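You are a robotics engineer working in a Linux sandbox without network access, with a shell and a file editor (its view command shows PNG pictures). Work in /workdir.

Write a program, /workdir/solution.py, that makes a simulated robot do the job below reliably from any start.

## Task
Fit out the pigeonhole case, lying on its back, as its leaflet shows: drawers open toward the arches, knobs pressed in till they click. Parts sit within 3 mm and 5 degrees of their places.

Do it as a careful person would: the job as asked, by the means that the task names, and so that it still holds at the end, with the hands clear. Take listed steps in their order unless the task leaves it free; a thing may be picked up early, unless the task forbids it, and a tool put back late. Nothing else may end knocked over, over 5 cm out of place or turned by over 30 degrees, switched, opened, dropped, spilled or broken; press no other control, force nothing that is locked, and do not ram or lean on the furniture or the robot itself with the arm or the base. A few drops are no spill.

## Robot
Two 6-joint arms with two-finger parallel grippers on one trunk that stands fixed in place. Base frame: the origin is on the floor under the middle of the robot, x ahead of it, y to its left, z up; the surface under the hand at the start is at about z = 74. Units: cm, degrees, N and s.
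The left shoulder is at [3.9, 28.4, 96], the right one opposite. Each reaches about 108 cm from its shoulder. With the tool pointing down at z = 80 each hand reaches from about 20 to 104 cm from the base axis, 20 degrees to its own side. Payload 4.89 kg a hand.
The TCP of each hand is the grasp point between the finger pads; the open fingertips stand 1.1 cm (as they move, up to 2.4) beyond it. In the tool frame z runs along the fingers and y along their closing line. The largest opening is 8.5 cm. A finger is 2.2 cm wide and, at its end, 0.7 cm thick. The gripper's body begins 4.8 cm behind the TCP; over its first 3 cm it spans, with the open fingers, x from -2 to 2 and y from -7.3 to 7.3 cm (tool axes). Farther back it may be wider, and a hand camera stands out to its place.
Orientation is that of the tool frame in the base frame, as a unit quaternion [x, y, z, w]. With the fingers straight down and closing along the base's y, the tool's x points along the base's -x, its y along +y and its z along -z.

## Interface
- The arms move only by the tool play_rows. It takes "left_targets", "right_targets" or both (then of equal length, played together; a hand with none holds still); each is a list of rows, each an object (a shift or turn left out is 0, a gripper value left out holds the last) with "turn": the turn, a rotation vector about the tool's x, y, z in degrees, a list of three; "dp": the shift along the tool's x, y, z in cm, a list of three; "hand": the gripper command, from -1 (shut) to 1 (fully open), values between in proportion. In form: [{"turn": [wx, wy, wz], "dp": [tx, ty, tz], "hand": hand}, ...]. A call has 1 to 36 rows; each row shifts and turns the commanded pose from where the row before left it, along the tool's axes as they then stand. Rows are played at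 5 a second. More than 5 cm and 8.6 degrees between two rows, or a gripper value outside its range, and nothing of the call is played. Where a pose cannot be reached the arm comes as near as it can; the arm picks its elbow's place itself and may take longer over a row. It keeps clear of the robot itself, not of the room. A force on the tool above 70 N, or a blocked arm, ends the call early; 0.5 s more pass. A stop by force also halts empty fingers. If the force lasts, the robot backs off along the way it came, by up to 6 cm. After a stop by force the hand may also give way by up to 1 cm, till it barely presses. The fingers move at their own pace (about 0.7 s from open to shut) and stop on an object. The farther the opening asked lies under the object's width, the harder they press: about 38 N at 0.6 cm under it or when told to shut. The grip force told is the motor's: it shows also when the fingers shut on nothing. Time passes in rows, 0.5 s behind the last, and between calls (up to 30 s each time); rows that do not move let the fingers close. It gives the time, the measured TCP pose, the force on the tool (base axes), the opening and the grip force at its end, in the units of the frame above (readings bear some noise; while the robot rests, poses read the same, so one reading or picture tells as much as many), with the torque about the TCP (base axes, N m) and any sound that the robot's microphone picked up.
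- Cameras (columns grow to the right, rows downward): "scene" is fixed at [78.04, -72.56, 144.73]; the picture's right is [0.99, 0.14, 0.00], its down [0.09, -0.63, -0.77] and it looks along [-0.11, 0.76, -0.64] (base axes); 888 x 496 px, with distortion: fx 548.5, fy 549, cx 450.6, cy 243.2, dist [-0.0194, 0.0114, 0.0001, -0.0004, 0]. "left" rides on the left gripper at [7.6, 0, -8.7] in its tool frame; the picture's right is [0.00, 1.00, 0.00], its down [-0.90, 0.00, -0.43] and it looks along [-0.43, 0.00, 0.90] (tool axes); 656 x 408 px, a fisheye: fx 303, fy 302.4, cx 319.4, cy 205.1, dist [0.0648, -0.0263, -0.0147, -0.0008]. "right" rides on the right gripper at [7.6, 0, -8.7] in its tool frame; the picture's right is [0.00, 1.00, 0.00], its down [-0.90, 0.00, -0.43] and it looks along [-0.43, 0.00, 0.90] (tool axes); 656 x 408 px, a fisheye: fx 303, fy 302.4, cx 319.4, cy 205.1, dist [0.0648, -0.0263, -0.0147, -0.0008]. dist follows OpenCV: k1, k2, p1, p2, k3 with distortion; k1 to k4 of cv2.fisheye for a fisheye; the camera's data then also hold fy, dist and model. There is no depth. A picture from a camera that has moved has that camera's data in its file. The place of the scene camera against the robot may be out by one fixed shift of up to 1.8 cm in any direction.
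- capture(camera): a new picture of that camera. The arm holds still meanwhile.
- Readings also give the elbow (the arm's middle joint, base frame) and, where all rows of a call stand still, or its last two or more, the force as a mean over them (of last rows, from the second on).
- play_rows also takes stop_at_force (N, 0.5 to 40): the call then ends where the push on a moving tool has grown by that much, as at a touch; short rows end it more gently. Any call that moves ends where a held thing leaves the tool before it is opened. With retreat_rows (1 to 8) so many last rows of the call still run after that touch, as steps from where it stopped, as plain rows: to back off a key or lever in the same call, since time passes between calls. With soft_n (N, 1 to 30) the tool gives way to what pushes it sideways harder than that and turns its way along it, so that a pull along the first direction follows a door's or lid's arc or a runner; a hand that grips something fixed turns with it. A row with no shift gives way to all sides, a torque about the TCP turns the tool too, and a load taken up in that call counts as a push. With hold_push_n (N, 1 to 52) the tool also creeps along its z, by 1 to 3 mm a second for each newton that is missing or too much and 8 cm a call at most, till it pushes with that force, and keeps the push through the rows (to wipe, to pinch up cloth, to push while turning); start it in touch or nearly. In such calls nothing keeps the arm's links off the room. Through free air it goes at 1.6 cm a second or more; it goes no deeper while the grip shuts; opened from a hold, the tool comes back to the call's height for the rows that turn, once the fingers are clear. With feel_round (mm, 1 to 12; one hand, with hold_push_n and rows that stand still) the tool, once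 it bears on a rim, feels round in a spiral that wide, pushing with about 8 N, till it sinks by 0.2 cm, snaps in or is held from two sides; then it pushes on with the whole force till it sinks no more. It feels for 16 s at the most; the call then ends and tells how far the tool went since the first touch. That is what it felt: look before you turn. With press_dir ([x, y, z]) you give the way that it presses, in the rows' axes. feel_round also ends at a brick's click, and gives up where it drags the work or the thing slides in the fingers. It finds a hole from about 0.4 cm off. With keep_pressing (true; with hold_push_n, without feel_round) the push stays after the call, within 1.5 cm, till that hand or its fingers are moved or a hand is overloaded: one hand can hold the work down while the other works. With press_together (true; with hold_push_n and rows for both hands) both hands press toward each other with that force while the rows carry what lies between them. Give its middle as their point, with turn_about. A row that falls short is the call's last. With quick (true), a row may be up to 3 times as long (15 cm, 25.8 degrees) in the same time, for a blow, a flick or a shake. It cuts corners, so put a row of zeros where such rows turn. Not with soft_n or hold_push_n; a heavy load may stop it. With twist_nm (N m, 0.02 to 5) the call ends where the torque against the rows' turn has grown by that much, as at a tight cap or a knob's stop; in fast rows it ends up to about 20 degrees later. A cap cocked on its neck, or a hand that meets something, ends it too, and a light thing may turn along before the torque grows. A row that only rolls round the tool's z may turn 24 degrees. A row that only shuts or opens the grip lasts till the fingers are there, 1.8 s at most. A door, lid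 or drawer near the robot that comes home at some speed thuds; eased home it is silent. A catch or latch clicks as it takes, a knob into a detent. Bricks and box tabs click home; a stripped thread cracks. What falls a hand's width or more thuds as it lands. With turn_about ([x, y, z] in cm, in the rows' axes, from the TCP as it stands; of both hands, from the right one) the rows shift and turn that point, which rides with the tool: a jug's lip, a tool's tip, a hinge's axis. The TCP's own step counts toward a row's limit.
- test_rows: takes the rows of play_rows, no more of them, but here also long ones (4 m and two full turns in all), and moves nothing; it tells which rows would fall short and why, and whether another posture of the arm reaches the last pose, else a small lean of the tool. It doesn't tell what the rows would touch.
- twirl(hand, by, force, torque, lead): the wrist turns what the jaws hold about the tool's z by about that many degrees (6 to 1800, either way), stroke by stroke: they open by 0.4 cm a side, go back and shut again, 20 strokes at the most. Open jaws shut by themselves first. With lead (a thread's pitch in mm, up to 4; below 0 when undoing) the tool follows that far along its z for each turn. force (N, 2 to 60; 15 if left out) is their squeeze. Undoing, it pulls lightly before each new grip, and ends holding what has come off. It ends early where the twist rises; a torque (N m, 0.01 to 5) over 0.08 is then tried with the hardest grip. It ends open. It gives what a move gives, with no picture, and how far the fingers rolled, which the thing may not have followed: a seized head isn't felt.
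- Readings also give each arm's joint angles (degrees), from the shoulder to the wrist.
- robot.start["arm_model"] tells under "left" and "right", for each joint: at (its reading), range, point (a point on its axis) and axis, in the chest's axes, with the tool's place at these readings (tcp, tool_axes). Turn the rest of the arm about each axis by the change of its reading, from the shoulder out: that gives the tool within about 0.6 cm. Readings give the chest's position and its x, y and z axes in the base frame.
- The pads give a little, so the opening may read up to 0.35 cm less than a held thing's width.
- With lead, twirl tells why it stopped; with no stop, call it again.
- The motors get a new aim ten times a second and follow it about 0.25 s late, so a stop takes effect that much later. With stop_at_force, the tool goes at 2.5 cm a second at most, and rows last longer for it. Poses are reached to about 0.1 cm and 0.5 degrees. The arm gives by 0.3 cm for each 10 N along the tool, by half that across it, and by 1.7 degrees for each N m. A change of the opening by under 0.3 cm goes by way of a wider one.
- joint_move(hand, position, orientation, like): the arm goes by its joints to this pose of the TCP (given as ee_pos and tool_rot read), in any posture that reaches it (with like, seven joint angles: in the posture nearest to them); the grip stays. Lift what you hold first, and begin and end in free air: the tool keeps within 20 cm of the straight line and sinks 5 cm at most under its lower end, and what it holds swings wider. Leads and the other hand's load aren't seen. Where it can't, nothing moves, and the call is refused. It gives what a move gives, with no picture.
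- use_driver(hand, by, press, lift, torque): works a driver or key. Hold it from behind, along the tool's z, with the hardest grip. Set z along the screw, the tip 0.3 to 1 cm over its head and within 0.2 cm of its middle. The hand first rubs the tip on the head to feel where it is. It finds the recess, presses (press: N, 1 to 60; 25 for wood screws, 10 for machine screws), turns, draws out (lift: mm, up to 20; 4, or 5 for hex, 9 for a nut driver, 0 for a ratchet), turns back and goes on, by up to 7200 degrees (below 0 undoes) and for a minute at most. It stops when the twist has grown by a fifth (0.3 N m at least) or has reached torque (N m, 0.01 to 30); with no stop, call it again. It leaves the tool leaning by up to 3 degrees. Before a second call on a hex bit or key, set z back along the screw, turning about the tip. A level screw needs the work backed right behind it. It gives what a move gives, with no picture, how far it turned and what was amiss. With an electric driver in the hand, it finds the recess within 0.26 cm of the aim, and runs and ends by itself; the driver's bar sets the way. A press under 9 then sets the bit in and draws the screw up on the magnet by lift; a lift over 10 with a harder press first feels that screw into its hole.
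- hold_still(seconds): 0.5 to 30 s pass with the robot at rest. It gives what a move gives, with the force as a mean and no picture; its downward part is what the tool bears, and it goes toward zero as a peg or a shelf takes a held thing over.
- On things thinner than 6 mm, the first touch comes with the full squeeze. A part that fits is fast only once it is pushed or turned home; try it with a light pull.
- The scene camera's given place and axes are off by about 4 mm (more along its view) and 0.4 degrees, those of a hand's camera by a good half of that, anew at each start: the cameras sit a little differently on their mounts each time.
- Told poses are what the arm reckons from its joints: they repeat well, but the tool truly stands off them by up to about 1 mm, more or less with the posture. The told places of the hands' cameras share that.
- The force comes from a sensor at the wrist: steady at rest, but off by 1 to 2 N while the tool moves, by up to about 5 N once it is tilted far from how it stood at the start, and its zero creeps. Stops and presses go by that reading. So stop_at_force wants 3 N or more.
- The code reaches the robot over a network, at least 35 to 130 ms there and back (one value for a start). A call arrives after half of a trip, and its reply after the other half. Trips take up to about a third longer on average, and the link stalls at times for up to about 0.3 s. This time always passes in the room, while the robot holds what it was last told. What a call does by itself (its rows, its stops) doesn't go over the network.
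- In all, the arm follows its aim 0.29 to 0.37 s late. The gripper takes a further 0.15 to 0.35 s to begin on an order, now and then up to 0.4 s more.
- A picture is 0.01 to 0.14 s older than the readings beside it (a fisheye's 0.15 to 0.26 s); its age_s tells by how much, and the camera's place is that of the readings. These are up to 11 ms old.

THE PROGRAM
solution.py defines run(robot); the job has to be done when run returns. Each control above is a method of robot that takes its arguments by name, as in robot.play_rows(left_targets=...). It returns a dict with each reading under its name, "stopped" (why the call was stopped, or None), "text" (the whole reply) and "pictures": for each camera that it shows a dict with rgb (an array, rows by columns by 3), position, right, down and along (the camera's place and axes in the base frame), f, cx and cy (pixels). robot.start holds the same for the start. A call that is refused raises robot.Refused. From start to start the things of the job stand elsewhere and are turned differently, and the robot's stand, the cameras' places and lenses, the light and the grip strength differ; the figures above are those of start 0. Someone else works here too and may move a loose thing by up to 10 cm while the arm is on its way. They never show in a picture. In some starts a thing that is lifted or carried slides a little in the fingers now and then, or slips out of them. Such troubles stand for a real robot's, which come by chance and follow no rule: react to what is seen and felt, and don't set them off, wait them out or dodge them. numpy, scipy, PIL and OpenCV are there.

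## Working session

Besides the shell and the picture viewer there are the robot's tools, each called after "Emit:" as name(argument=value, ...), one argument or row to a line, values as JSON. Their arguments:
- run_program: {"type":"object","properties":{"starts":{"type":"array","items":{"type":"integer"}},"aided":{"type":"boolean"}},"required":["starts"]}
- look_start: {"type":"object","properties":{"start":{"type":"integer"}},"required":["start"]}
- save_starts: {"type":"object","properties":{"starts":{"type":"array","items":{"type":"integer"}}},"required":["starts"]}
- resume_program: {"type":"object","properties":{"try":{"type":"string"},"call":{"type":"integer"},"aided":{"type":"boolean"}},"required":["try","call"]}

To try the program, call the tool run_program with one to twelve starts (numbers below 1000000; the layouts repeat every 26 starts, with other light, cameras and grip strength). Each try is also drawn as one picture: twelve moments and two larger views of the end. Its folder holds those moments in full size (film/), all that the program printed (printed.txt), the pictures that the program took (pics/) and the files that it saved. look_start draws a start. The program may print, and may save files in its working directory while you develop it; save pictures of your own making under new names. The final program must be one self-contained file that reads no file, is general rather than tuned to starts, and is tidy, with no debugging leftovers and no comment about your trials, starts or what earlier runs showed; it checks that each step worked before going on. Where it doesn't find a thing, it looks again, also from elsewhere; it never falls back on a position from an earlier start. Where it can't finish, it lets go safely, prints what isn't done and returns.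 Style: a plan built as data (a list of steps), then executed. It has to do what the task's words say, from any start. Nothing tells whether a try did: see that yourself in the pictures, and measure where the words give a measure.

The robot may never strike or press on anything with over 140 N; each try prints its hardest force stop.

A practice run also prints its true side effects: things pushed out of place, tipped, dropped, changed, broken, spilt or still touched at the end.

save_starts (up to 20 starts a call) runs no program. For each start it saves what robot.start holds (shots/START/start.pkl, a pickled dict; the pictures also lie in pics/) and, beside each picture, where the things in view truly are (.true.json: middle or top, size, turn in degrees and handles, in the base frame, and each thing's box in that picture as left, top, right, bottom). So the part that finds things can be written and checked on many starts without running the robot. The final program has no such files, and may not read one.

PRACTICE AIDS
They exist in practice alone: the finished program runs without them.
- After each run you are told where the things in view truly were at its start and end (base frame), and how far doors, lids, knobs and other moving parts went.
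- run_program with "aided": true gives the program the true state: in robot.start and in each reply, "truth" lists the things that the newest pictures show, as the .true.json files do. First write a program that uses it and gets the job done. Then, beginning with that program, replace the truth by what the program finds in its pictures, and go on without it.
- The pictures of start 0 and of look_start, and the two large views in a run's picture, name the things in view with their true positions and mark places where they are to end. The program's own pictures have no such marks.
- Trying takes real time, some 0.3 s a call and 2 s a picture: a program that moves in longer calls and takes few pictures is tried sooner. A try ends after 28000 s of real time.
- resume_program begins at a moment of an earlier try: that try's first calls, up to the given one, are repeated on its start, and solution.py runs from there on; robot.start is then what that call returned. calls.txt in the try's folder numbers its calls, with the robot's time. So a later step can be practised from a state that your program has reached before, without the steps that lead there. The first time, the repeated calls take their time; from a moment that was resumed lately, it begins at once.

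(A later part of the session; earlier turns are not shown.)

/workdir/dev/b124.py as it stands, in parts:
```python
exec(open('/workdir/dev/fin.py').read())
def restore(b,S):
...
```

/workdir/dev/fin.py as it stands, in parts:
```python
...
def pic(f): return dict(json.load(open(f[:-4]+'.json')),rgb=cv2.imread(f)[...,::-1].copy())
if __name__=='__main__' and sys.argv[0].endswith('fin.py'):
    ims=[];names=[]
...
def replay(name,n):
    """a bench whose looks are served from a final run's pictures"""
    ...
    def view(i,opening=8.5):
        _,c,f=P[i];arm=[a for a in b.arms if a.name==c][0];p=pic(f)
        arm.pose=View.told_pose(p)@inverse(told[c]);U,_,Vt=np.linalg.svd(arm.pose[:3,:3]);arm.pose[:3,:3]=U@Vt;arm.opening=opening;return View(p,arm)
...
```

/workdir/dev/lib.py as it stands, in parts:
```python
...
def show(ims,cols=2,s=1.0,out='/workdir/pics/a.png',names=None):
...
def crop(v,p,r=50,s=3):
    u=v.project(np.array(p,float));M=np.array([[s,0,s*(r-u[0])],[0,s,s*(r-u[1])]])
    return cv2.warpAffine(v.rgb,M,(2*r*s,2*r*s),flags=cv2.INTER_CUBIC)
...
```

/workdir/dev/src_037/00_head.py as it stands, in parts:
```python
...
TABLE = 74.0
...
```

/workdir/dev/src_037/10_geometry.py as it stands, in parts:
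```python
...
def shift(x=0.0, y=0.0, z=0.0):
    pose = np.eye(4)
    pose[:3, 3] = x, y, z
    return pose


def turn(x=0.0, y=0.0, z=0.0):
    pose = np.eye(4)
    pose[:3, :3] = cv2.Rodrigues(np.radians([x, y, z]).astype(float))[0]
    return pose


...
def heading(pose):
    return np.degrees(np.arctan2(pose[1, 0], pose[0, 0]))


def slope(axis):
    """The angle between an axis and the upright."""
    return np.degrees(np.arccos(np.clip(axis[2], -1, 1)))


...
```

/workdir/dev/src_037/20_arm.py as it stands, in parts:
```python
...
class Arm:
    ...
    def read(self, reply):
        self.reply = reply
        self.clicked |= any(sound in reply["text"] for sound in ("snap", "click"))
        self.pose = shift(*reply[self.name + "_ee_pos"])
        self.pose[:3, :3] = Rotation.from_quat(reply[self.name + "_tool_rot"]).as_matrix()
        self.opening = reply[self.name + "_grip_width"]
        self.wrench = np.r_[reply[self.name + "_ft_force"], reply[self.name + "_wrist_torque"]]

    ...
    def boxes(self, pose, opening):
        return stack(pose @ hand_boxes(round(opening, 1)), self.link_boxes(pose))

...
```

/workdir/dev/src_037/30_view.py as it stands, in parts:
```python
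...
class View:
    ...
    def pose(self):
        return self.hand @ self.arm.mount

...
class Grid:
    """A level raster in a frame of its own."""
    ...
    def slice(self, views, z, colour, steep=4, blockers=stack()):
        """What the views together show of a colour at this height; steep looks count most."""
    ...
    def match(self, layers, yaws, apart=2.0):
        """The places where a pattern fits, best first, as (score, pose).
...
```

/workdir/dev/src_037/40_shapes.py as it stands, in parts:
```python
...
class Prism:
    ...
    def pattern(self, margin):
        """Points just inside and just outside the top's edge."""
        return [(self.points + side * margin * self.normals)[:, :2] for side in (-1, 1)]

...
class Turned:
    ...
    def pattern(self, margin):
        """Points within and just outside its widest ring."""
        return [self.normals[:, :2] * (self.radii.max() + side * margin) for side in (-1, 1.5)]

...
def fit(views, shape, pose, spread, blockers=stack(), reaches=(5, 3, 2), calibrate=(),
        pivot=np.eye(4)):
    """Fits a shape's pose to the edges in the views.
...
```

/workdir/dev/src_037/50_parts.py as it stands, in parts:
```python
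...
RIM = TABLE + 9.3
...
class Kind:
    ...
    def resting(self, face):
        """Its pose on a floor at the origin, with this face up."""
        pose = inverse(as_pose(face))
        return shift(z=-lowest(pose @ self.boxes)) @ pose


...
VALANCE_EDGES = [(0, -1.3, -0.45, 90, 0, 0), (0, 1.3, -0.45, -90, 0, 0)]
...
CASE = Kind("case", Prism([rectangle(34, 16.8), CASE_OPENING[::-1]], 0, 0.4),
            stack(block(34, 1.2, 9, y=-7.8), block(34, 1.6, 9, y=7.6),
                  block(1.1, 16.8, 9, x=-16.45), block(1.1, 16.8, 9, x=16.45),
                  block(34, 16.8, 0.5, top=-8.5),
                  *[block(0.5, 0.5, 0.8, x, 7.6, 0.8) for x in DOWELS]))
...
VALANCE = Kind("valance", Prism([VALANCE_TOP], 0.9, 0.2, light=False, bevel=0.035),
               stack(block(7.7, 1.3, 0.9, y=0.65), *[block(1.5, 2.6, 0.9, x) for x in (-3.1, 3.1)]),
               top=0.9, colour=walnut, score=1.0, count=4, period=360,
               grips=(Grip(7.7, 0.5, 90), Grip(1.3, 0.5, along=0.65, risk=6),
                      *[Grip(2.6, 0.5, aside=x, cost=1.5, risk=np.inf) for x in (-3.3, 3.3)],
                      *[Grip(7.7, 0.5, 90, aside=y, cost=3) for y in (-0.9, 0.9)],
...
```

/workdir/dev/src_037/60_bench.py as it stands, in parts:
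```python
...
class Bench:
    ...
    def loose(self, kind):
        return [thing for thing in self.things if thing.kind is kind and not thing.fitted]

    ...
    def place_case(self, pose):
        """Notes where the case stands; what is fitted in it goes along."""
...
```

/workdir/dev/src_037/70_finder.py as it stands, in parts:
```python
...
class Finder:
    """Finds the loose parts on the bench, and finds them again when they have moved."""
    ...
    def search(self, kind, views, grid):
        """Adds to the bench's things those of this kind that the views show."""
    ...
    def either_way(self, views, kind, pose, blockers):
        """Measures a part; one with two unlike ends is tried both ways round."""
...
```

View /workdir/pics/a.png

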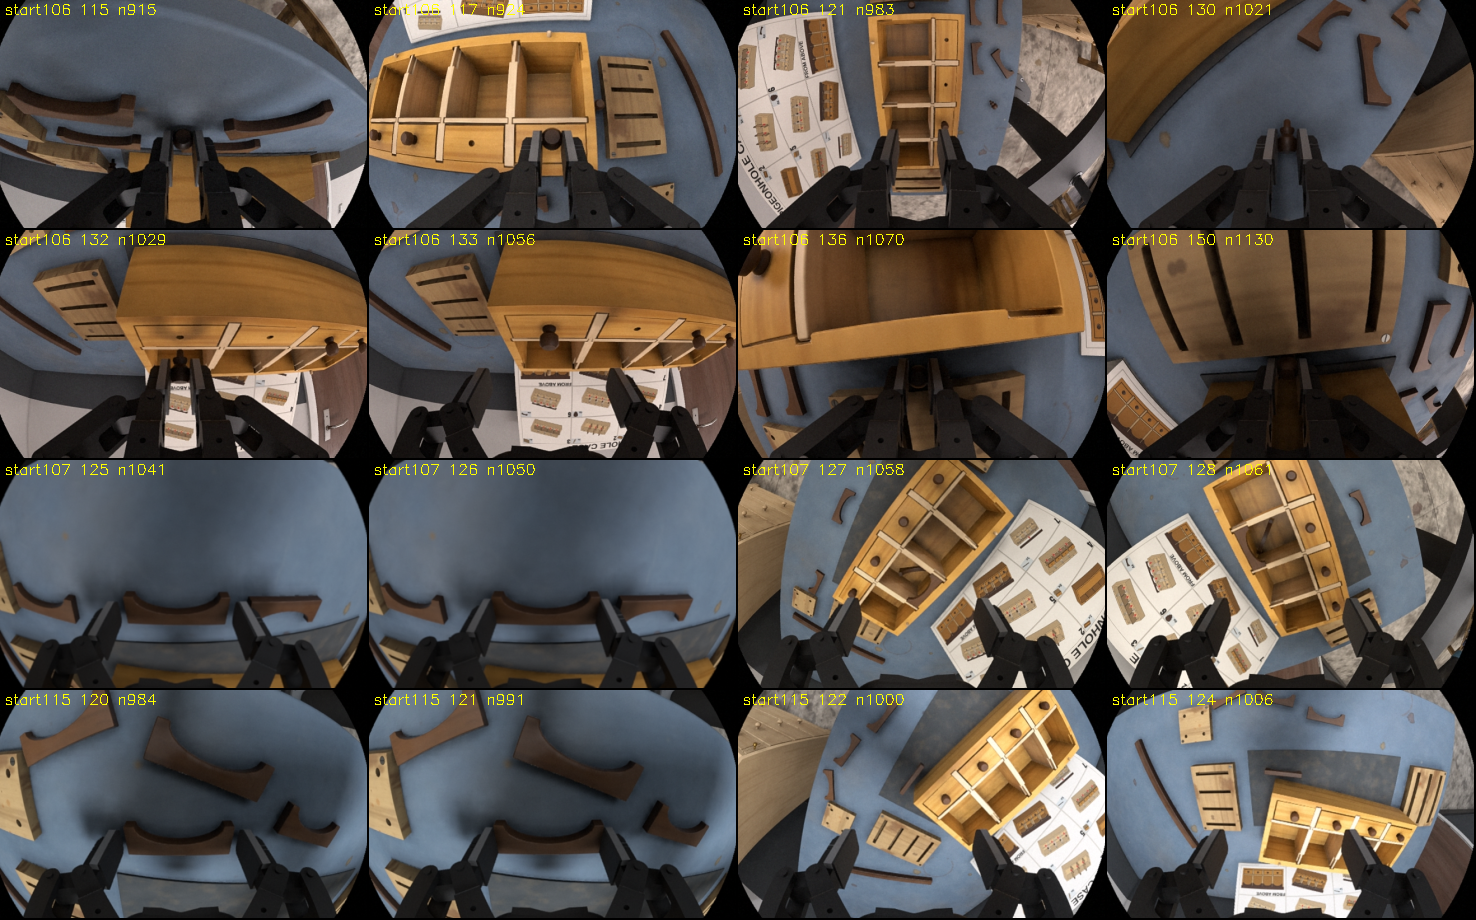

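```bash
cd /workdir; cat src/30_view.py; sed -n 1,100p src/50_parts.py; cat dev/lib.py
```

```text
# ---------------------------------------------------------------------------- pictures

FLAT, FLAT_FOCAL = np.array([450, 300]), 300    # half the size of a straightened picture; its lens


class View:
    """A picture of a hand's camera, with the hand's pose at that moment."""

    def __init__(self, picture, arm):
        self.arm, self.hand, self.opening = arm, arm.pose, arm.opening
        self.focal = np.array([picture["f"], picture["fy"]])
        self.centre = np.array([picture["cx"], picture["cy"]])
        self.lens = np.array(picture["dist"], float)
        self.rgb = np.asarray(picture["rgb"])

    @staticmethod
    def told_pose(picture):
        pose = shift(*picture["position"])
        pose[:3, :3] = np.array([picture["right"], picture["down"], picture["along"]]).T
        return pose

    @property
    def pose(self):
        return self.hand @ self.arm.mount

    @property
    def eye(self):
        return self.pose[:3, 3]

    def project(self, points):
        local = moved(inverse(self.pose), points)
        radius = np.hypot(local[..., 0], local[..., 1]) + 1e-9
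        angle = np.minimum(np.arctan2(radius, local[..., 2]), 1.25)
        bent = angle * np.polyval([*self.lens[::-1], 1], angle ** 2)
        return local[..., :2] * (bent / radius)[..., None] * self.focal + self.centre

    def rays(self, pixels):
        """Unit directions, in the camera's frame, through the given pixels."""
        flat = (np.asarray(pixels, float) - self.centre) / self.focal
        bent = np.linalg.norm(flat, axis=-1, keepdims=True) + 1e-9
        table = np.linspace(0, 1.15, 200)
        angle = np.interp(bent, table * np.polyval([*self.lens[::-1], 1], table ** 2), table)
        return np.concatenate([flat / bent * np.sin(angle), np.cos(angle)], -1)

    def smooth(self):
        return cv2.GaussianBlur(self.rgb.astype(np.float32), (0, 0), 0.7)

    def usable(self):
        """1 where the picture shows the room, 0 on the gripper and outside the lens."""
        height, width = self.rgb.shape[:2]
        pixels = np.mgrid[1.5:width:4, 1.5:height:4].T
        rays = self.rays(pixels.reshape(-1, 2))
        mount = self.arm.mount
        free = ~hidden(mount[:3, 3], moved(mount, 30 * rays), hand_boxes(round(self.opening, 1))[:9])
        free = (free & (rays[:, 2] > 0.53)).reshape(pixels.shape[:2]).astype(np.float32)
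        return cv2.resize(cv2.erode(free, np.ones((3, 3))), (width, height))

    def shows(self, points, blockers):
        """Which of the points are in plain sight."""
        return ((sample(self.usable, self.project(points)[None])[0] > 0.99)
                & ~hidden(self.eye, points, blockers))

    def tones(self):
        """How warm, green and light each pixel is, against the table's blue."""
        red, green, blue = cv2.split(np.log(self.smooth + 4))
        tones = cv2.merge([red - blue, green - (red + blue) / 2, (red + green + blue) / 3])
        room = tones[::4, ::4][self.usable[::4, ::4] > 0.9]
        room = room[room[:, 2] > np.percentile(room[:, 2], 10)]
        tones -= np.median(room[room[:, 0] < np.percentile(room[:, 0], 6) + 0.08], axis=0)
        burnt = ramp(self.smooth[..., 0], 240, 252)     # there it is warmer than it looks
        tones[..., 0] += burnt * np.maximum(0.4 - tones[..., 0], 0)
        return tones

    def strokes(self):
        """The straight edges of wood: the rays to their ends, and a flat picture of their numbers."""
        def rays(pixels):
            flat = (pixels - FLAT) / FLAT_FOCAL
            return unit(np.dstack([flat, np.ones(flat.shape[:2])])) @ self.pose[:3, :3].T

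        pixels = self.project(self.eye + rays(np.mgrid[:2 * FLAT[0], :2 * FLAT[1]].T))
        usable = sample(self.usable, pixels) > 0.9
        warm = cv2.dilate(sample(self.tones[..., 0], pixels), np.ones((5, 5))) * usable
        ends = cv2.createLineSegmentDetector(quant=1.5).detect(sample(self.rgb[..., 0], pixels))[0]
        ends = ends.reshape(-1, 2, 2)
        lengths = np.linalg.norm(ends[:, 0] - ends[:, 1], axis=1)
        keep = (sample(warm, ends.mean(1)[None])[0] > 0.45) & (lengths > 12)
        ends, numbers = ends[keep][np.argsort(lengths[keep])], usable - np.int32(2)
        for number, (a, b) in enumerate(np.int32(16 * ends)):
            cv2.line(numbers, a, b, number, 3, shift=4)
        return rays(ends), numbers

    def planes(self):
        """The normals of the planes through the eye and each stroke."""
        return unit(np.cross(*self.strokes[0].swapaxes(0, 1)))

    def drawn(self, points, ways):
        """Whether a stroke runs through each point in its direction, and whether it is in view."""
        local = moved(inverse(self.pose), points)
        flat = FLAT_FOCAL * local[..., :2] / np.maximum(local[..., 2:], 0.1) + FLAT
        x, y = np.moveaxis(np.rint(flat).clip(0, 2 * FLAT - 1).astype(int), -1, 0)
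        number = self.strokes[1][y, x]
        if not len(self.planes):
            return number > 0, number > -2
        return (number >= 0) & (abs(np.sum(self.planes[number] * ways, -1)) < 0.07), number > -2


def sample(image, pixels):
    pixels = np.asarray(pixels, np.float32)
    return cv2.remap(image, pixels[..., 0], pixels[..., 1], cv2.INTER_LINEAR)


def ramp(values, low, high):
    return np.clip((values - low) / (high - low), 0, 1)


def table_top(warm, green, light):
    """For the table's colour, against the floor's and the wall's; wood may lie anywhere."""
    return np.interp(warm, [0.1, 0.2, 0.5, 0.7], [1, -1, -1, 0])


def orange(warm, green, light):
    return 2 * ramp(warm, 0.65, 0.85) * ramp(green, 0.04, 0.1) - 1


def lit_wood(warm, green, light):
    return np.clip(light + warm / 2, 0, 1.1) * ramp(warm, 0.15, 0.35)


def walnut(warm, green, light):
    """1 for dark wood, -1 for the table and the mat, 0 for what else may stand before it."""
    wood = ramp(warm, 0.2, 0.36)
    return wood * ramp(green + 0.1 * np.maximum(light, -0.2), 0.035, 0.005) + wood - 1


def paper(warm, green, light):
    return 2 * ramp(light, 0.15, 0.35) * ramp(warm, 0.12, 0.2) * ramp(warm, 0.65, 0.5) - 1


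class Grid:
    """A level raster in a frame of its own."""

    def __init__(self, frame, xs, ys, cell):
        self.frame, self.cell = frame, cell
        self.xy = np.mgrid[xs[0]:xs[1]:cell, ys[0]:ys[1]:cell].T
        self.shape = self.xy.shape[:2]

    def points(self, z):
        return moved(self.frame, np.dstack([self.xy, np.full(self.shape, z - self.frame[2, 3])]))

    def slice(self, views, z, colour, steep=4, blockers=stack()):
        """What the views together show of a colour at this height; steep looks count most."""
        points = self.points(z)
        coarse = points[1::3, 1::3]
        total, weights = np.zeros(self.shape, np.float32), 0.03
        for view in views:
            pixels = view.project(points)
            free = ~hidden(view.eye, coarse.reshape(-1, 3), blockers).reshape(coarse.shape[:2])
            weight = (sample(view.usable, pixels) * unit(view.eye - points)[..., 2] ** steep
                      * cv2.resize(np.float32(free), self.shape[::-1]) ** 3)
            total += weight * colour(*cv2.split(sample(view.tones, pixels)))
            weights = weights + weight
        return (total / weights).astype(np.float32)

    def match(self, layers, yaws, apart=2.0):
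        """The places where a pattern fits, best first, as (score, pose).

        Each layer is a slice, the pattern's points on it, and the weight of their mean.
        """
        best, best_yaw = np.full(self.shape, -9, np.float32), np.zeros(self.shape)
        for yaw in yaws:
            score = 0
            for image, points, weight in layers:
                cells = np.rint(points @ turn(z=-yaw)[:2, :2] / self.cell).astype(int)
                reach = abs(cells).max(0)
                kernel = np.zeros(2 * reach[::-1] + 1, np.float32)
                np.add.at(kernel, tuple((cells + reach).T[::-1]), weight / len(cells))
                score = score + cv2.filter2D(image, -1, kernel, borderType=cv2.BORDER_CONSTANT)
            best_yaw[score > best] = yaw
            best = np.maximum(best, score)
        peaks = best >= cv2.dilate(best, np.ones((2 * int(apart / self.cell) + 1,) * 2))
        order = np.argsort(-best[peaks])[:24]
        return [(score, self.frame @ shift(*xy) @ turn(z=yaw)) for score, xy, yaw
                in zip(best[peaks][order], self.xy[peaks][order], best_yaw[peaks][order])]


# --------------------------------------------------------------- the case and its parts
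# In the case's frame, y points from the drawers to the arches.

RIM = TABLE + 9.3
TABLE_DEPTH = 70
FURNITURE = stack(box((-10, 150), (-10, TABLE_DEPTH), (-9, 0)),     # in the table's frame: its top,
                  box((-10, 150), (TABLE_DEPTH - 2, 90), (0, 99)),  # the walls behind and beside it,
                  box((119, 150), (-150, 90), (0, 99)),
                  box((66, 150), (-150, -25), (-9, 5)),             # and the bureau with its slope
                  box((90, 150), (-150, -25), (-9, 32)),
                  shift(71, 0, 2) @ turn(y=-55) @ box((0, 36), (-150, -26), (-20, 0)))
GROOVES = (-8.2, 0.0, 8.2)
BAYS = (-12.3, -4.1, 4.1, 12.3)
DOWELS = (-12.3, 12.3)


@dataclass(eq=False)
class Kind:
    """A kind of thing: its shape, how it looks on the table and how it may be held."""
    name: str
    shape: object
    boxes: np.ndarray
    top: float = 0.0            # the height of its top where it waits
    colour: object = None
    score: float = 0.0          # the least match that counts as found
    count: int = 1
    period: int = 180           # turned by this much it is the same again
    rack: tuple = None          # the size of the rack that it waits in
    slots: tuple = ()           # where the rack's slots are
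    grips: tuple = ()
    entry: float = 0.0          # how far over its place it first meets the case
    flush: bool = False         # its place has no room for the fingers
    thumb: tuple = (0, 0, 0)    # where it is pushed home
    fallen: tuple = ()          # other ways to rest: upper face, outline, period, how unlikely

    @property
    def height(self):
        return 2 * self.boxes[:, 2, 2].max()

    @property
    def tall(self):
        return self.height > 8

    @property
    def length(self):
        return 2 * self.boxes[0, :2, :2].max()

    @property
    def size(self):
        """Half the length, depth and height of its first box."""
        return np.diag(self.boxes[0])[:3]

    @property
    def middle(self):
        return shift(*self.boxes[0, :3, 3])

    def flips(self, pose):
        """The four poses in which its box takes up the same room, the most upright first."""
        return sorted([pose @ self.middle @ turn(*half) @ inverse(self.middle)
                       for half in 180 * np.eye(4, 3)], key=lambda pose: -pose[2, 2])

    def resting(self, face):
        """Its pose on a floor at the origin, with this face up."""
        pose = inverse(as_pose(face))
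        return shift(z=-lowest(pose @ self.boxes)) @ pose


@dataclass(eq=False)
class Thing:
    kind: Kind
    pose: np.ndarray
    fitted: bool = False

    @property
    def boxes(self):
        return self.pose @ self.kind.boxes

    @property
    def tilt(self):
        return slope(self.pose[:3, 2])

    @property
    def twins(self):
        """The poses that cannot be told from its own, and offer other grips."""
        if self.kind is KNOB:
            return [self.pose @ turn(z=yaw) for yaw in range(0, 360, 45)]
        if self.kind is VALANCE:
            return [self.pose, self.pose @ shift(z=-self.kind.height) @ turn(y=180)]
        return self.kind.flips(self.pose) if self.kind is SLAT else [self.pose]


@dataclass(eq=False)
class Grip:
    """How the fingertips take a part: across `width`, along the part's y turned by `yaw`."""
    width: float
    depth: float
    yaw: float = 0.0
    aside: float = 0.0          # off the part's middle, across the closing line
    along: float = 0.0          # off the part's middle, along the closing line
    cost: float = 0.0
"""dev: load the src files into one namespace"""
import glob,pickle,sys,os,time
import numpy as np
np.set_printoptions(precision=2,suppress=True,linewidth=170)
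for _f in sorted(glob.glob('/workdir/src/*.py')):
    exec(compile(open(_f).read(),_f,'exec'))
class FakeRobot:
    def __init__(s,start): s.start=start
def load(f): return pickle.load(open(f,'rb'))
def start_of(n): return load(f'/workdir/shots/{n}/start.pkl')
import json
def truth(n):
    out={}
    for c in('scene','left','right'):
        for t in json.load(open(f'/workdir/shots/{n%26}/pics/000_{c}.true.json'))['things']: out[(t['name'],tuple(t['centre']))]=t
    return list(out.values())
_PIC=start_of(0)['pictures']['left']
def views_of(log,arms=None):
    if arms is None:
        r=FakeRobot(start_of(0));arms={k:Arm(r,k) for k in('left','right')}
        for d in log: arms[d['arm']].mount=d['mount'].copy()
    V=[]
    for d in log:
        a=arms[d['arm']];a.pose=d['hand'];a.opening=d['opening']
        v=View(dict(_PIC,rgb=cv2.imdecode(d['rgb'],1)),a);v.tag=d['tag'];V.append(v)
    return V,arms
def show(ims,cols=2,s=1.0,out='/workdir/pics/a.png',names=None):
    o=[]
    for k,i in enumerate(ims):
        if i.dtype!=np.uint8: i=np.uint8(np.clip(i,0,1)*255)
        i=np.dstack([i]*3) if i.ndim==2 else i[...,::-1]
        i=np.ascontiguousarray(cv2.resize(i,None,fx=s,fy=s,interpolation=cv2.INTER_CUBIC if s>1 else cv2.INTER_AREA))
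        cv2.putText(i,str(names[k] if names else k),(4,14),0,.5,(0,255,255));o.append(i)
    H=max(i.shape[0] for i in o);W=max(i.shape[1] for i in o)
    o=[cv2.copyMakeBorder(i,0,H-i.shape[0]+2,0,W-i.shape[1]+2,0) for i in o]
    while len(o)%cols: o.append(o[0]*0)
    cv2.imwrite(out,np.vstack([np.hstack(o[k:k+cols]) for k in range(0,len(o),cols)]))
def mosaic(V,g,z):
    num=0;den=1e-9
    for v in V:
        P=g.points(z);uv=v.project(P);w=sample(v.usable,uv)*(unit(v.eye-P)[...,2])**24
        num=num+w[...,None]*sample(v.rgb,uv);den=den+w[...,None]
    return np.uint8(num/den)
def survey_of(n):
    f=sorted(glob.glob(f'/workdir/runs/*_start{n}/survey.pkl'))[-1];return load(f)
def bench_of(n):
    D=survey_of(n);V,arms=views_of(D['log'])
    for k,a in arms.items(): a.mount=D['mounts'][k]
    b=Bench(FakeRobot(start_of(n)));b.arms=[arms['left'],arms['right']];b.views=V
    b.table=D['table'];b.length=D['length']
    b.things=[Thing({"case":CASE,"leaflet":LEAFLET}[k],p,k=="case") for k,p in D['things']];b.case=b.things[0]
    b.room=stack(b.room,b.table@FURNITURE)
    return b
def crop(v,p,r=50,s=3):
    u=v.project(np.array(p,float));M=np.array([[s,0,s*(r-u[0])],[0,s,s*(r-u[1])]])
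    return cv2.warpAffine(v.rgb,M,(2*r*s,2*r*s),flags=cv2.INTER_CUBIC)
def tpose(t): return shift(*t['centre'][:2],t['foot_top_z'][1])@turn(z=t['yaw'])
KN={k.name:k for k in(CASE,LEAFLET,HOLDER,DIVIDER,SLAT,DRAWER,KNOB,VALANCE,CORNICE)}
def run_of(name):
    D=load(glob.glob(f'/workdir/runs/{name}/log.pkl')[0]);V,arms=views_of(D['log'])
    for k,a in arms.items(): a.mount=D['end']['mounts'][k]
    for v,d in zip(V,D['log']):
        v.load=d['load'] and Thing(KN[d['load'][0]],d['load'][1])
        v.things=[Thing(KN.get(n) or Kind(n,None,bx),p,f) for n,p,f,bx in d['state']['things']] if d['state'] else []
    return V,arms,D
def zoom(v,p,w=110,h=80,s=4,over=()):
    u=v.project(np.array(p,float)) if len(p)==3 else np.array(p,float);M=np.array([[s,0,s*(w-u[0])],[0,s,s*(h-u[1])]])
    im=cv2.warpAffine(v.rgb,M,(int(2*w*s),int(2*h*s)),flags=cv2.INTER_CUBIC)
    for shape,pose in over:
        for q in v.project(moved(pose,shape.edges(moved(inverse(pose),v.eye))[0])):
            cv2.circle(im,tuple(np.int32(np.rint(M@[*q,1]))),1,(255,0,0),-1)
    return im

def bench_at(name,i):
    """bench as it was at view i of a run"""
    V,arms,D=run_of(name);n=int(name.split('start')[1]);st=D['log'][i]['state']
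    b=Bench(FakeRobot(start_of(n%26)));b.arms=[arms['left'],arms['right']]
    b.table,b.length,b.room,b.unknown=st['table'],st['length'],st['room'],st['unknown']
    b.room=stack(b.room[:1],b.table@FURNITURE)
    b.calibrated=list(b.arms);b.active=arms[st['active']];b.things=V[i].things;b.case=b.things[0]
    first=[v for v in V if v.tag.startswith(('pick','take_hold','look/take_hold')) or 'take_hold' in v.tag][0]
    for k in (DIVIDER,SLAT): b.slots[k]=[t.pose for t in first.things if t.kind is k]
    return b,V
```

```bash
cd /workdir; sed -n 130,211p src/40_shapes.py; cat src/60_bench.py
```

```text
        rim[len(self.points):] &= abs(grazing) < 1
        return points[rim], along[rim], np.r_[self.normals, normals][rim]


def find_edges(view, shape, pose, blockers, reach):
    """Looks across each edge of the shape, `reach` pixels either way, for it in the picture.

    Returns the edge's points, and in the picture: where they are, the way across, and
    the contrast there.
    """
    points, along, out = shape.edges(moved(inverse(pose), view.eye))
    shown = view.shows(moved(pose, points), blockers)
    points, along, out = points[shown], along[shown], out[shown]
    pixels = view.project(moved(pose, points))
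    if not len(points):
        return points, pixels, pixels, np.zeros(0)
    tangent = unit(view.project(moved(pose, points + 0.01 * along)) - pixels)
    across = tangent[:, ::-1] * (1, -1)
    outward = view.project(moved(pose, points + 0.01 * out)) - pixels
    across *= np.sign(np.sum(across * outward, 1))[:, None]
    offsets = np.arange(-reach - 1.5, reach + 1.6, 0.5)
    probes = pixels[:, None] + offsets[:, None] * across[:, None]
    profile = sum(sample(view.smooth, probes + k * tangent[:, None]) for k in (-1.2, 0, 1.2)) / 3
    drop, offsets = profile[:, :-4] - profile[:, 4:], offsets[2:-2]
    contrast = np.linalg.norm(drop, axis=2) / np.sqrt(3)
    if shape.light:
        contrast = np.where((points[:, 2:] == 0) & (drop[..., 0] < 0), 0.3, 1) * contrast
    peak = (contrast[:, 1:-1] >= contrast[:, :-2]) & (contrast[:, 1:-1] > contrast[:, 2:])
    liking = peak * np.sqrt(contrast[:, 1:-1]) * np.exp(-0.5 * (offsets[1:-1] / reach) ** 2)
    rows, best = np.arange(len(points)), liking.argmax(1) + 1
    before, at, after = (contrast[rows, best + k] for k in (-1, 0, 1))
    offset = offsets[best] + 0.25 * ((after - before) / (2 * at - before - after + 1e-6)).clip(-2, 2)
    return points, pixels + offset[:, None] * across, across, at * peak.any(1)


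def agreement(view, shape, pose, blockers):
    """The share of a shape's edges that the picture shows, lengthwise and crosswise alike."""
    points, seen, across, contrast = find_edges(view, shape, pose, blockers, 2.5)
    miss = np.sum((view.project(moved(pose, points)) - seen) * across, 1)
    shares = ramp(contrast, 2, 8) / (1 + miss ** 4) @ across ** 2 / (np.sum(across ** 2, 0) + 1)
    return shares.mean()


def fit(views, shape, pose, spread, blockers=stack(), reaches=(5, 3, 2), calibrate=(),
        pivot=np.eye(4)):
    """Fits a shape's pose to the edges in the views.

    `spread` tells how far the pose may be off along and about the axes of `pivot` (0: not
    at all).  The camera mounts of the arms in `calibrate` are fitted along.  Returns the
    pose and the share of the edges that the pictures bear out.
    """
    spread = np.r_[spread, [0.4, 0.4, 0.4, 0.5, 0.5, 0.5] * len(calibrate)]
    mounts, free = [arm.mount for arm in calibrate], np.flatnonzero(spread)

    def placed(values):
        steps = np.zeros(len(spread))
        steps[free] = values * spread[free]
        for k, arm in enumerate(calibrate):
            arm.mount = mounts[k] @ as_pose(steps[6 * k + 6:6 * k + 12])
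        return pose @ pivot @ as_pose(steps[:6]) @ inverse(pivot)

    def misses(values):
        guess = placed(values)
        return np.concatenate([np.sum((view.project(moved(guess, points)) - seen) * across, 1)
                               for view, (points, seen, across, _) in zip(views, edges)])

    values, ones = np.zeros(len(free)), np.eye(len(free))
    for reach in reaches:
        edges = [find_edges(view, shape, placed(values), blockers, reach) for view in views]
        weights = ramp(np.concatenate([[], *[edge[3] for edge in edges]]), 2, 12)
        if weights.sum() < 8:
            return placed(0 * values), 0.0
        miss = misses(values)
        slopes = np.stack([misses(values + 0.01 * one) - miss for one in ones], 1) / 0.01
        change = 0 * values
        for _ in range(12):
            pull = slopes.T * weights / (1 + ((miss + slopes @ change) / (0.2 * reach)) ** 2)
            change = -np.linalg.solve(pull @ slopes + ones, pull @ miss + values)
        values = values + change
    return placed(values), float(np.mean((abs(misses(values)) < 0.9) & (weights > 0.2)))


# ------------------------------------------------------- the table and what stands on it

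class Bench:
    """Knows where things stand, and takes the hands among them."""

    def __init__(self, robot):
        self.arms = [Arm(robot, "left"), Arm(robot, "right")]
        self.views = [View(robot.start["pictures"][arm.name], arm) for arm in self.arms]
        self.room = stack(box((-20, 14), (-55, 55), (0, 95)))
        self.unknown = stack(box((22, 150), (-150, 150), (0, TABLE + 27.5)))
        self.things, self.slots, self.calibrated, self.surveys = [], {}, [], itertools.count()
        self.case = self.table = self.length = self.active = None

    def loose(self, kind):
        return [thing for thing in self.things if thing.kind is kind and not thing.fitted]

    def boxes(self, *without):
        return stack(*[thing.boxes for thing in self.things if thing not in without])

    # ---- moving

    def clearance(self, arm, poses):
        """The least room that the arm and its load have at these poses."""
        other, = [one for one in self.arms if one is not arm]
        parked = other.rest if self.active else other.pose
        movers = stack(*[arm.boxes(pose, arm.opening) for pose in poses],
                       *[pose @ arm.load.boxes for pose in poses if arm.load])
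        return gaps(movers, stack(self.room, self.unknown, self.boxes(),
                                  other.boxes(parked, other.opening))).min()

    def route(self, arm, goal):
        """Poses on a clear way to the goal, no higher and no longer than it need be."""
        ways = []
        for via, height in itertools.product(([], [arm.rest]), (0, 18, 24, 30, 36, 42)):
            leave, arrive = (arm.raised(end, TABLE + height - end[2, 3]) for end in (arm.pose, goal))
            stops = [arm.pose, leave, *via, arrive, goal]
            if any(arm.joints(stop) is None for stop in stops):
                continue
            way = [pose for a, b in zip(stops, stops[1:]) if not np.allclose(a, b)
                   for pose in arm.swept(a, b)] or [goal]
            room = self.clearance(arm, way[1:] or way)
            if room > min(2.5, self.clearance(arm, [goal]) - 0.3):
                return way
            ways.append((room, way))
        room, way = max(ways, key=lambda entry: entry[0], default=(0, None))
        if room < 0.4:
            raise Trouble(f"no clear way for the {arm.name} hand")
        return way

    def travel(self, arm, goal):
        """Takes one hand to the goal; the other one waits by its shoulder."""
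        if self.active not in (None, arm):
            self.travel(self.active, self.active.rest)
        self.active = self.active and arm
        arm.play(self.route(arm, goal))
        if distance(arm.pose, goal) > 1.5:
            raise Trouble(f"the {arm.name} hand did not get where it was sent")

    def inland(self, arm, pose):
        """The pose with the load drawn in from the table's edges, as far as there is room."""
        x, y, _ = moved(inverse(self.table), (pose @ arm.load.pose)[:3, 3])
        way = self.table[:3, :2] @ (np.clip(x, 15, self.length - 15) - x, max(15 - y, 0))
        around = stack(self.room, self.boxes(), *[one.parked for one in self.arms if one is not arm])
        for step in line(pose, shift(*way) @ pose, 1.0):
            top = arm.lifted(step, arm.opening, arm.load.boxes)
            if not (arm.reaches(step) and arm.reaches(top)) or np.hypot(*(top - step)[:2, 3]) > 0.1:
                break
            movers = [stack(arm.boxes(one, arm.opening), one @ arm.load.boxes)
                      for one in (step, *line(step, top))]
            if gaps(stack(*movers), around).min() < 1.2:
                break
            pose = step
        return pose

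    def nearest(self, point):
        return sorted(self.arms, key=lambda arm: np.hypot(*(point[:2] - arm.base[:2])))

    def look_at(self, arm, point, height, yaws, leans=(0, 15, 30)):
        """Takes a picture of a point from above, if the hand can get there."""
        for lean, yaw in itertools.product(leans, yaws):
            pose = down(0, 0, height, yaw, lean)
            camera = pose @ arm.mount
            sight = camera[:3, :3] @ (0, -0.24, 1)
            spot = camera[:3, 3] + sight * (point[2] - camera[2, 3]) / sight[2]
            pose = shift(*(point - spot)[:2]) @ pose
            if arm.reaches(pose) and self.clearance(arm, [pose]) > 1.5:
                self.travel(arm, pose)
                self.views.append(arm.look())
                return self.views[-1:]
        return []

    # ---- getting to know the place

    def explore(self):
        for arm in self.arms:
            arm.play(arm.swept(arm.pose, down(*arm.pose[:2, 3] * 0.95, TABLE + 39)))
        for arm in self.arms:
            self.travel(arm, arm.rest)
        self.active = self.arms[0]
        self.find_case()
        self.find_table()
        del self.views[:2]
        for _ in range(3):
            self.survey()
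            if self.find_leaflet():
                break
        else:
            raise Trouble("the leaflet was not found")
        for arm in {view.arm: None for view in self.views}:
            self.calibrate(arm)

    def find_case(self):
        grid = Grid(np.eye(4), (20, 105), (-90, 60), 1.0)
        inside = np.mgrid[-16:17, -8:9].reshape(2, -1).T
        around = walk(rectangle(42, 25), 0.5)[0]
        for y in (25, -30, 0, -60, None):
            image = grid.slice(self.views, RIM - 4, orange, 1)
            score, rough = grid.match([(image, inside, 1), (image, around, -0.5)], range(0, 180, 5))[0]
            if score > 0.5 and self.fit_case(shift(z=RIM) @ rough):
                return
            if y is not None:
                spot = np.array([60, y, TABLE])
                self.look_at(self.nearest(spot)[0], spot, TABLE + 40, (0, 30, -30))
        raise Trouble("the case was not found")

    def fit_case(self, rough):
        """Looks at the case from above and fits its rim; the first time, either way round."""
        centre, first = rough[:3, 3], self.case is None
        arm = self.nearest(centre)[0]
        ahead = np.degrees(np.arctan2(*(centre - arm.base)[1::-1]))
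        views = [view for x, yaw in ((-6, -110), (6, -20), (-6, 70), (6, 150)) for view in
                 self.look_at(arm, moved(rough, (x, 0, 0)), TABLE + 31.5, [ahead + yaw])]
        grid = Grid(rough, (-30, 30), (-21, 21), 0.25)
        image = grid.slice(views, RIM, lit_wood)
        inside, outside = CASE.shape.pattern(0.4)
        _, pose = grid.match([(image, inside, 1), (image, outside, -1)], np.arange(-30, 31, 1.5))[0]
        mount, tried = arm.mount, []
        for _ in range(4):
            pose, support = fit(views, CASE.shape, pose @ turn(z=180 * first), (0.5, 0.5, 0, 0, 0, 1),
                                reaches=(9, 6, 4, 3, 2), calibrate=[arm] * first)
            tried.append((support, pose, arm.mount))
        support, pose, arm.mount = max([*tried, (0.8 if first else 0.5, None, mount)],
                                       key=lambda entry: entry[0])
        if pose is not None:
            self.place_case(pose)
        return pose is not None

    def place_case(self, pose):
        """Notes where the case stands; what is fitted in it goes along."""
        if self.case is None:
            self.case = Thing(CASE, pose, True)
            self.things.append(self.case)
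        change = pose @ inverse(self.case.pose)
        for thing in self.things:
            if thing.fitted:
                thing.pose = change @ thing.pose

    def find_table(self):
        """Finds the table's frame: x runs along its front edge, from its left corner."""
        centre = self.case.pose[:3, 3]
        grid = Grid(shift(*centre), (-70, 70), (-70, 70), 1.0)
        blue = grid.slice(self.views, TABLE, table_top, 2).ravel()
        blue, points = np.maximum(blue, 0.3 * blue), grid.points(TABLE).reshape(-1, 3) - centre
        fits = []
        for yaw in np.arange(-170, -10) + round(np.degrees(np.arctan2(centre[1], centre[0]))):
            x, y, _ = moved(turn(z=-yaw), points).T
            total = np.histogram2d(x, y, 200, [(-100, 100)] * 2, weights=blue)[0].cumsum(0).cumsum(1)
            strips = total[:, TABLE_DEPTH:] - total[:, :-TABLE_DEPTH]
            front = np.argmax((strips[115:].max(0) - strips[:85].min(0))[50:90]) + 50
            left, right = strips[:85, front].argmin(), strips[115:, front].argmax() + 115
            fits.append((strips[right, front] - strips[left, front], yaw, left, right, front))
        _, yaw, left, right, front = max(fits)
        self.table = shift(*centre[:2]) @ turn(z=yaw) @ shift(left - 99, front - 99, TABLE)
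        self.length = right - left
        self.room = stack(self.room, self.table @ FURNITURE)

    def survey(self):
        """Photographs the table round the case, from other spots each time."""
        turn_no = next(self.surveys)
        middle = moved(inverse(self.table), self.case.pose[:3, 3])[0]
        main = self.nearest(self.case.pose[:3, 3])[0]
        xs = [x for x in middle + np.arange(-45, 55, 18) - 9 * (turn_no % 2)
              if 0 < x < self.length]
        spots = [(x, 9 + 6 * turn_no % 12, 40) for x in xs] + [(x, 35 - 6 * turn_no % 12, -40)
                                                              for x in xs[::-1]]
        for arm in self.nearest(self.case.pose[:3, 3])[::-1]:
            for k, (x, y, yaw) in enumerate(spots):
                spot = moved(self.table, (x, y, 3))
                near = np.hypot(*(spot - main.base)[:2]) < 80
                if arm is (main if near else self.nearest(spot)[0]):
                    back = heading(self.table) + 90
                    ahead = np.degrees(np.arctan2(*(spot - arm.base)[1::-1]))
                    self.look_at(arm, spot, TABLE + 30.5,
                                 (back + yaw * (-1) ** (k + turn_no), back, ahead))

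    def find_leaflet(self):
        grid = Grid(self.table, (-10, self.length), (25, TABLE_DEPTH + 10), 0.6)
        xs, layers = np.linspace(-19.5, 19.5, 27), []
        for height in (0.5, 5, 10, 15):
            image = grid.slice(self.views, TABLE + height, paper, 2)
            y = max(1, height * np.tan(np.radians(30)))
            layers += [(image, np.c_[xs, 0 * xs + y], 1),
                       (image, np.array([(x, y) for x in (-23, -22, 22, 23)]), -0.3)]
        layers.append((layers[0][0], np.c_[xs, 0 * xs - 1], -1))
        score, pose = grid.match(layers, np.arange(-39, 40, 1.5))[0]
        if score < 1.5:
            return False
        pose, _ = fit(self.views, LEAFLET.shape, pose @ shift(-0.4, 0.6) @ EASEL, (1, 1, 0, 0, 0, 2),
                      self.boxes(), (14, 9, 6, 4, 3, 2), pivot=inverse(EASEL))
        note("leaflet", score, _)
        self.things.append(Thing(LEAFLET, pose))
        self.unknown = stack(self.table @ box((0, self.length), (0, TABLE_DEPTH), (0, 10.2)))
        return True

    def calibrate(self, arm):
        """Finds how the camera sits on the hand, from pictures of the case's rim."""
        if arm in self.calibrated:
            return
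        ahead = np.degrees(np.arctan2(*(self.case.pose[:3, 3] - arm.base)[1::-1]))
        views = []
        for x, height, yaw, lean in ((-9, 18, -125, 0), (9, 18, -60, 0), (0, 27, -15, 12),
                                     (-9, 17, 20, 12), (9, 24, 70, 0), (0, 18, 130, 0)):
            views += self.look_at(arm, moved(self.case.pose, (x, 0, 0)), TABLE + height,
                                  ahead + yaw * np.array([1, 0.7, 0.4, 0]), (lean, lean + 15))
        pose, support = fit(views, CASE.shape, self.case.pose, (0.5, 0.5, 0, 0, 0, 1),
                            reaches=(9, 6, 4, 3, 2), calibrate=[arm])
        if support < 0.6:
            raise Trouble(f"the {arm.name} camera could not be calibrated")
        self.place_case(pose)
        self.calibrated.append(arm)
```

```bash
cd /workdir; export OMP_NUM_THREADS=1; cat > dev/t110.py <<'EOF'
exec(open('/workdir/dev/fin.py').read())
LOG=True
def note(*a):
    if LOG: print('  ',*a)
def setup(run,n,cx,cy,yaw,cal):
    b=replay(run,n);b.place_case(shift(cx,cy,RIM)@turn(z=yaw))
    V=[b.view(i) for i in cal];arms=list({v.arm:0 for v in V})
    p,s=fit(V,CASE.shape,b.case.pose,(0.3,0.3,0,0,0,1),reaches=(9,6,4,3,2),calibrate=arms);print('cal',s);b.place_case(p)
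    return b
if __name__=='__main__' and sys.argv[0].endswith('t110.py'):
    b=setup('037_start115',115,72.7,10.1,-58,[122,123,124,125,126,129,132,133,134])
    V=[b.view(i) for i in (122,123,124,125)]
    g=Grid(shift(70,-7,TABLE),(-35,35),(-35,35),0.2)
    f=Finder(b);f.search(VALANCE,V,g)
    print([(t.pose[:3,3],round(t.tilt)) for t in b.loose(VALANCE)])
    g2=Grid(shift(72.2,-8.6,TABLE),(-10,10),(-10,10),0.1)
    ims=[(g2.slice(V,TABLE+h,walnut,4,b.boxes())+1)/2 for h in (0.7,1.5,2.5)]+[crop(v,(72.2,-8.6,75.6),50,2) for v in V]
    show(ims,4,1.6)
    for face,outline,period,doubt in VALANCE.fallen:
        image=g2.slice(V,TABLE+0.7,walnut,4,b.boxes());i,o=outline.pattern(0.25)
        print([(round(float(s),2),p[:2,3],round(heading(p))) for s,p in g2.match([(image,i,1),(image,o,-1)],np.arange(0,180,4),1.4)[:2]])
    for dz in (0,0.3):
      for face in VALANCE_EDGES:
        p=shift(72.2,-8.6,TABLE+dz)@turn(z=-51)@VALANCE.resting(face)
        q,s=f.either_way(V,VALANCE,p,b.boxes()[:6]);print(dz,face,s,q[:3,3],slope(q[:3,2]))
EOF
time python dev/t110.py
```

```text
cal 0.8951911220715166
   cand valance 4 1.8718277 0.8918269230769231 [ 57.76 -10.68  74.9 ] 8.537736462515939e-07
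   cand valance 4 1.8106114 0.8734793187347932 [ 62.34 -20.5   74.9 ] 0.0
   cand valance 3 1.567602 0.8403041825095057 [ 68.51 -28.28  74.9 ] 0.0
   cand valance 4 1.4159057 0.5913461538461539 [ 57.88 -10.53  75.15] 91.29966260346758
   cand valance 4 1.2633536 0.6081730769230769 [ 62.59 -20.31  75.29] 91.34793132459653
   cand valance 3 1.0244354 0.7089552238805971 [ 68.65 -27.97  75.27] 90.47342558547234
[(array([ 57.76, -10.68,  74.9 ]), 0), (array([ 62.34, -20.5 ,  74.9 ]), 0), (array([ 68.51, -28.28,  74.9 ]), 0)]
[(0.85, array([72.7, -8.7]), 128), (0.62, array([ 81.2, -15.1]), 44)]
0 (0, -1.3, -0.45, 90, 0, 0) 0.6912568306010929 [72.62 -8.15 75.4 ] 88.27925159706795
0 (0, 1.3, -0.45, -90, 0, 0) 0.6857923497267759 [71.92 -8.71 75.37] 91.72689516703869
0.3 (0, -1.3, -0.45, 90, 0, 0) 0.7081081081081081 [72.6  -8.17 75.52] 88.67594164617992
0.3 (0, 1.3, -0.45, -90, 0, 0) 0.7081081081081081 [71.89 -8.73 75.5 ] 91.32591175040196
real	0m6.433s
user	0m5.237s
sys	0m0.201s
```

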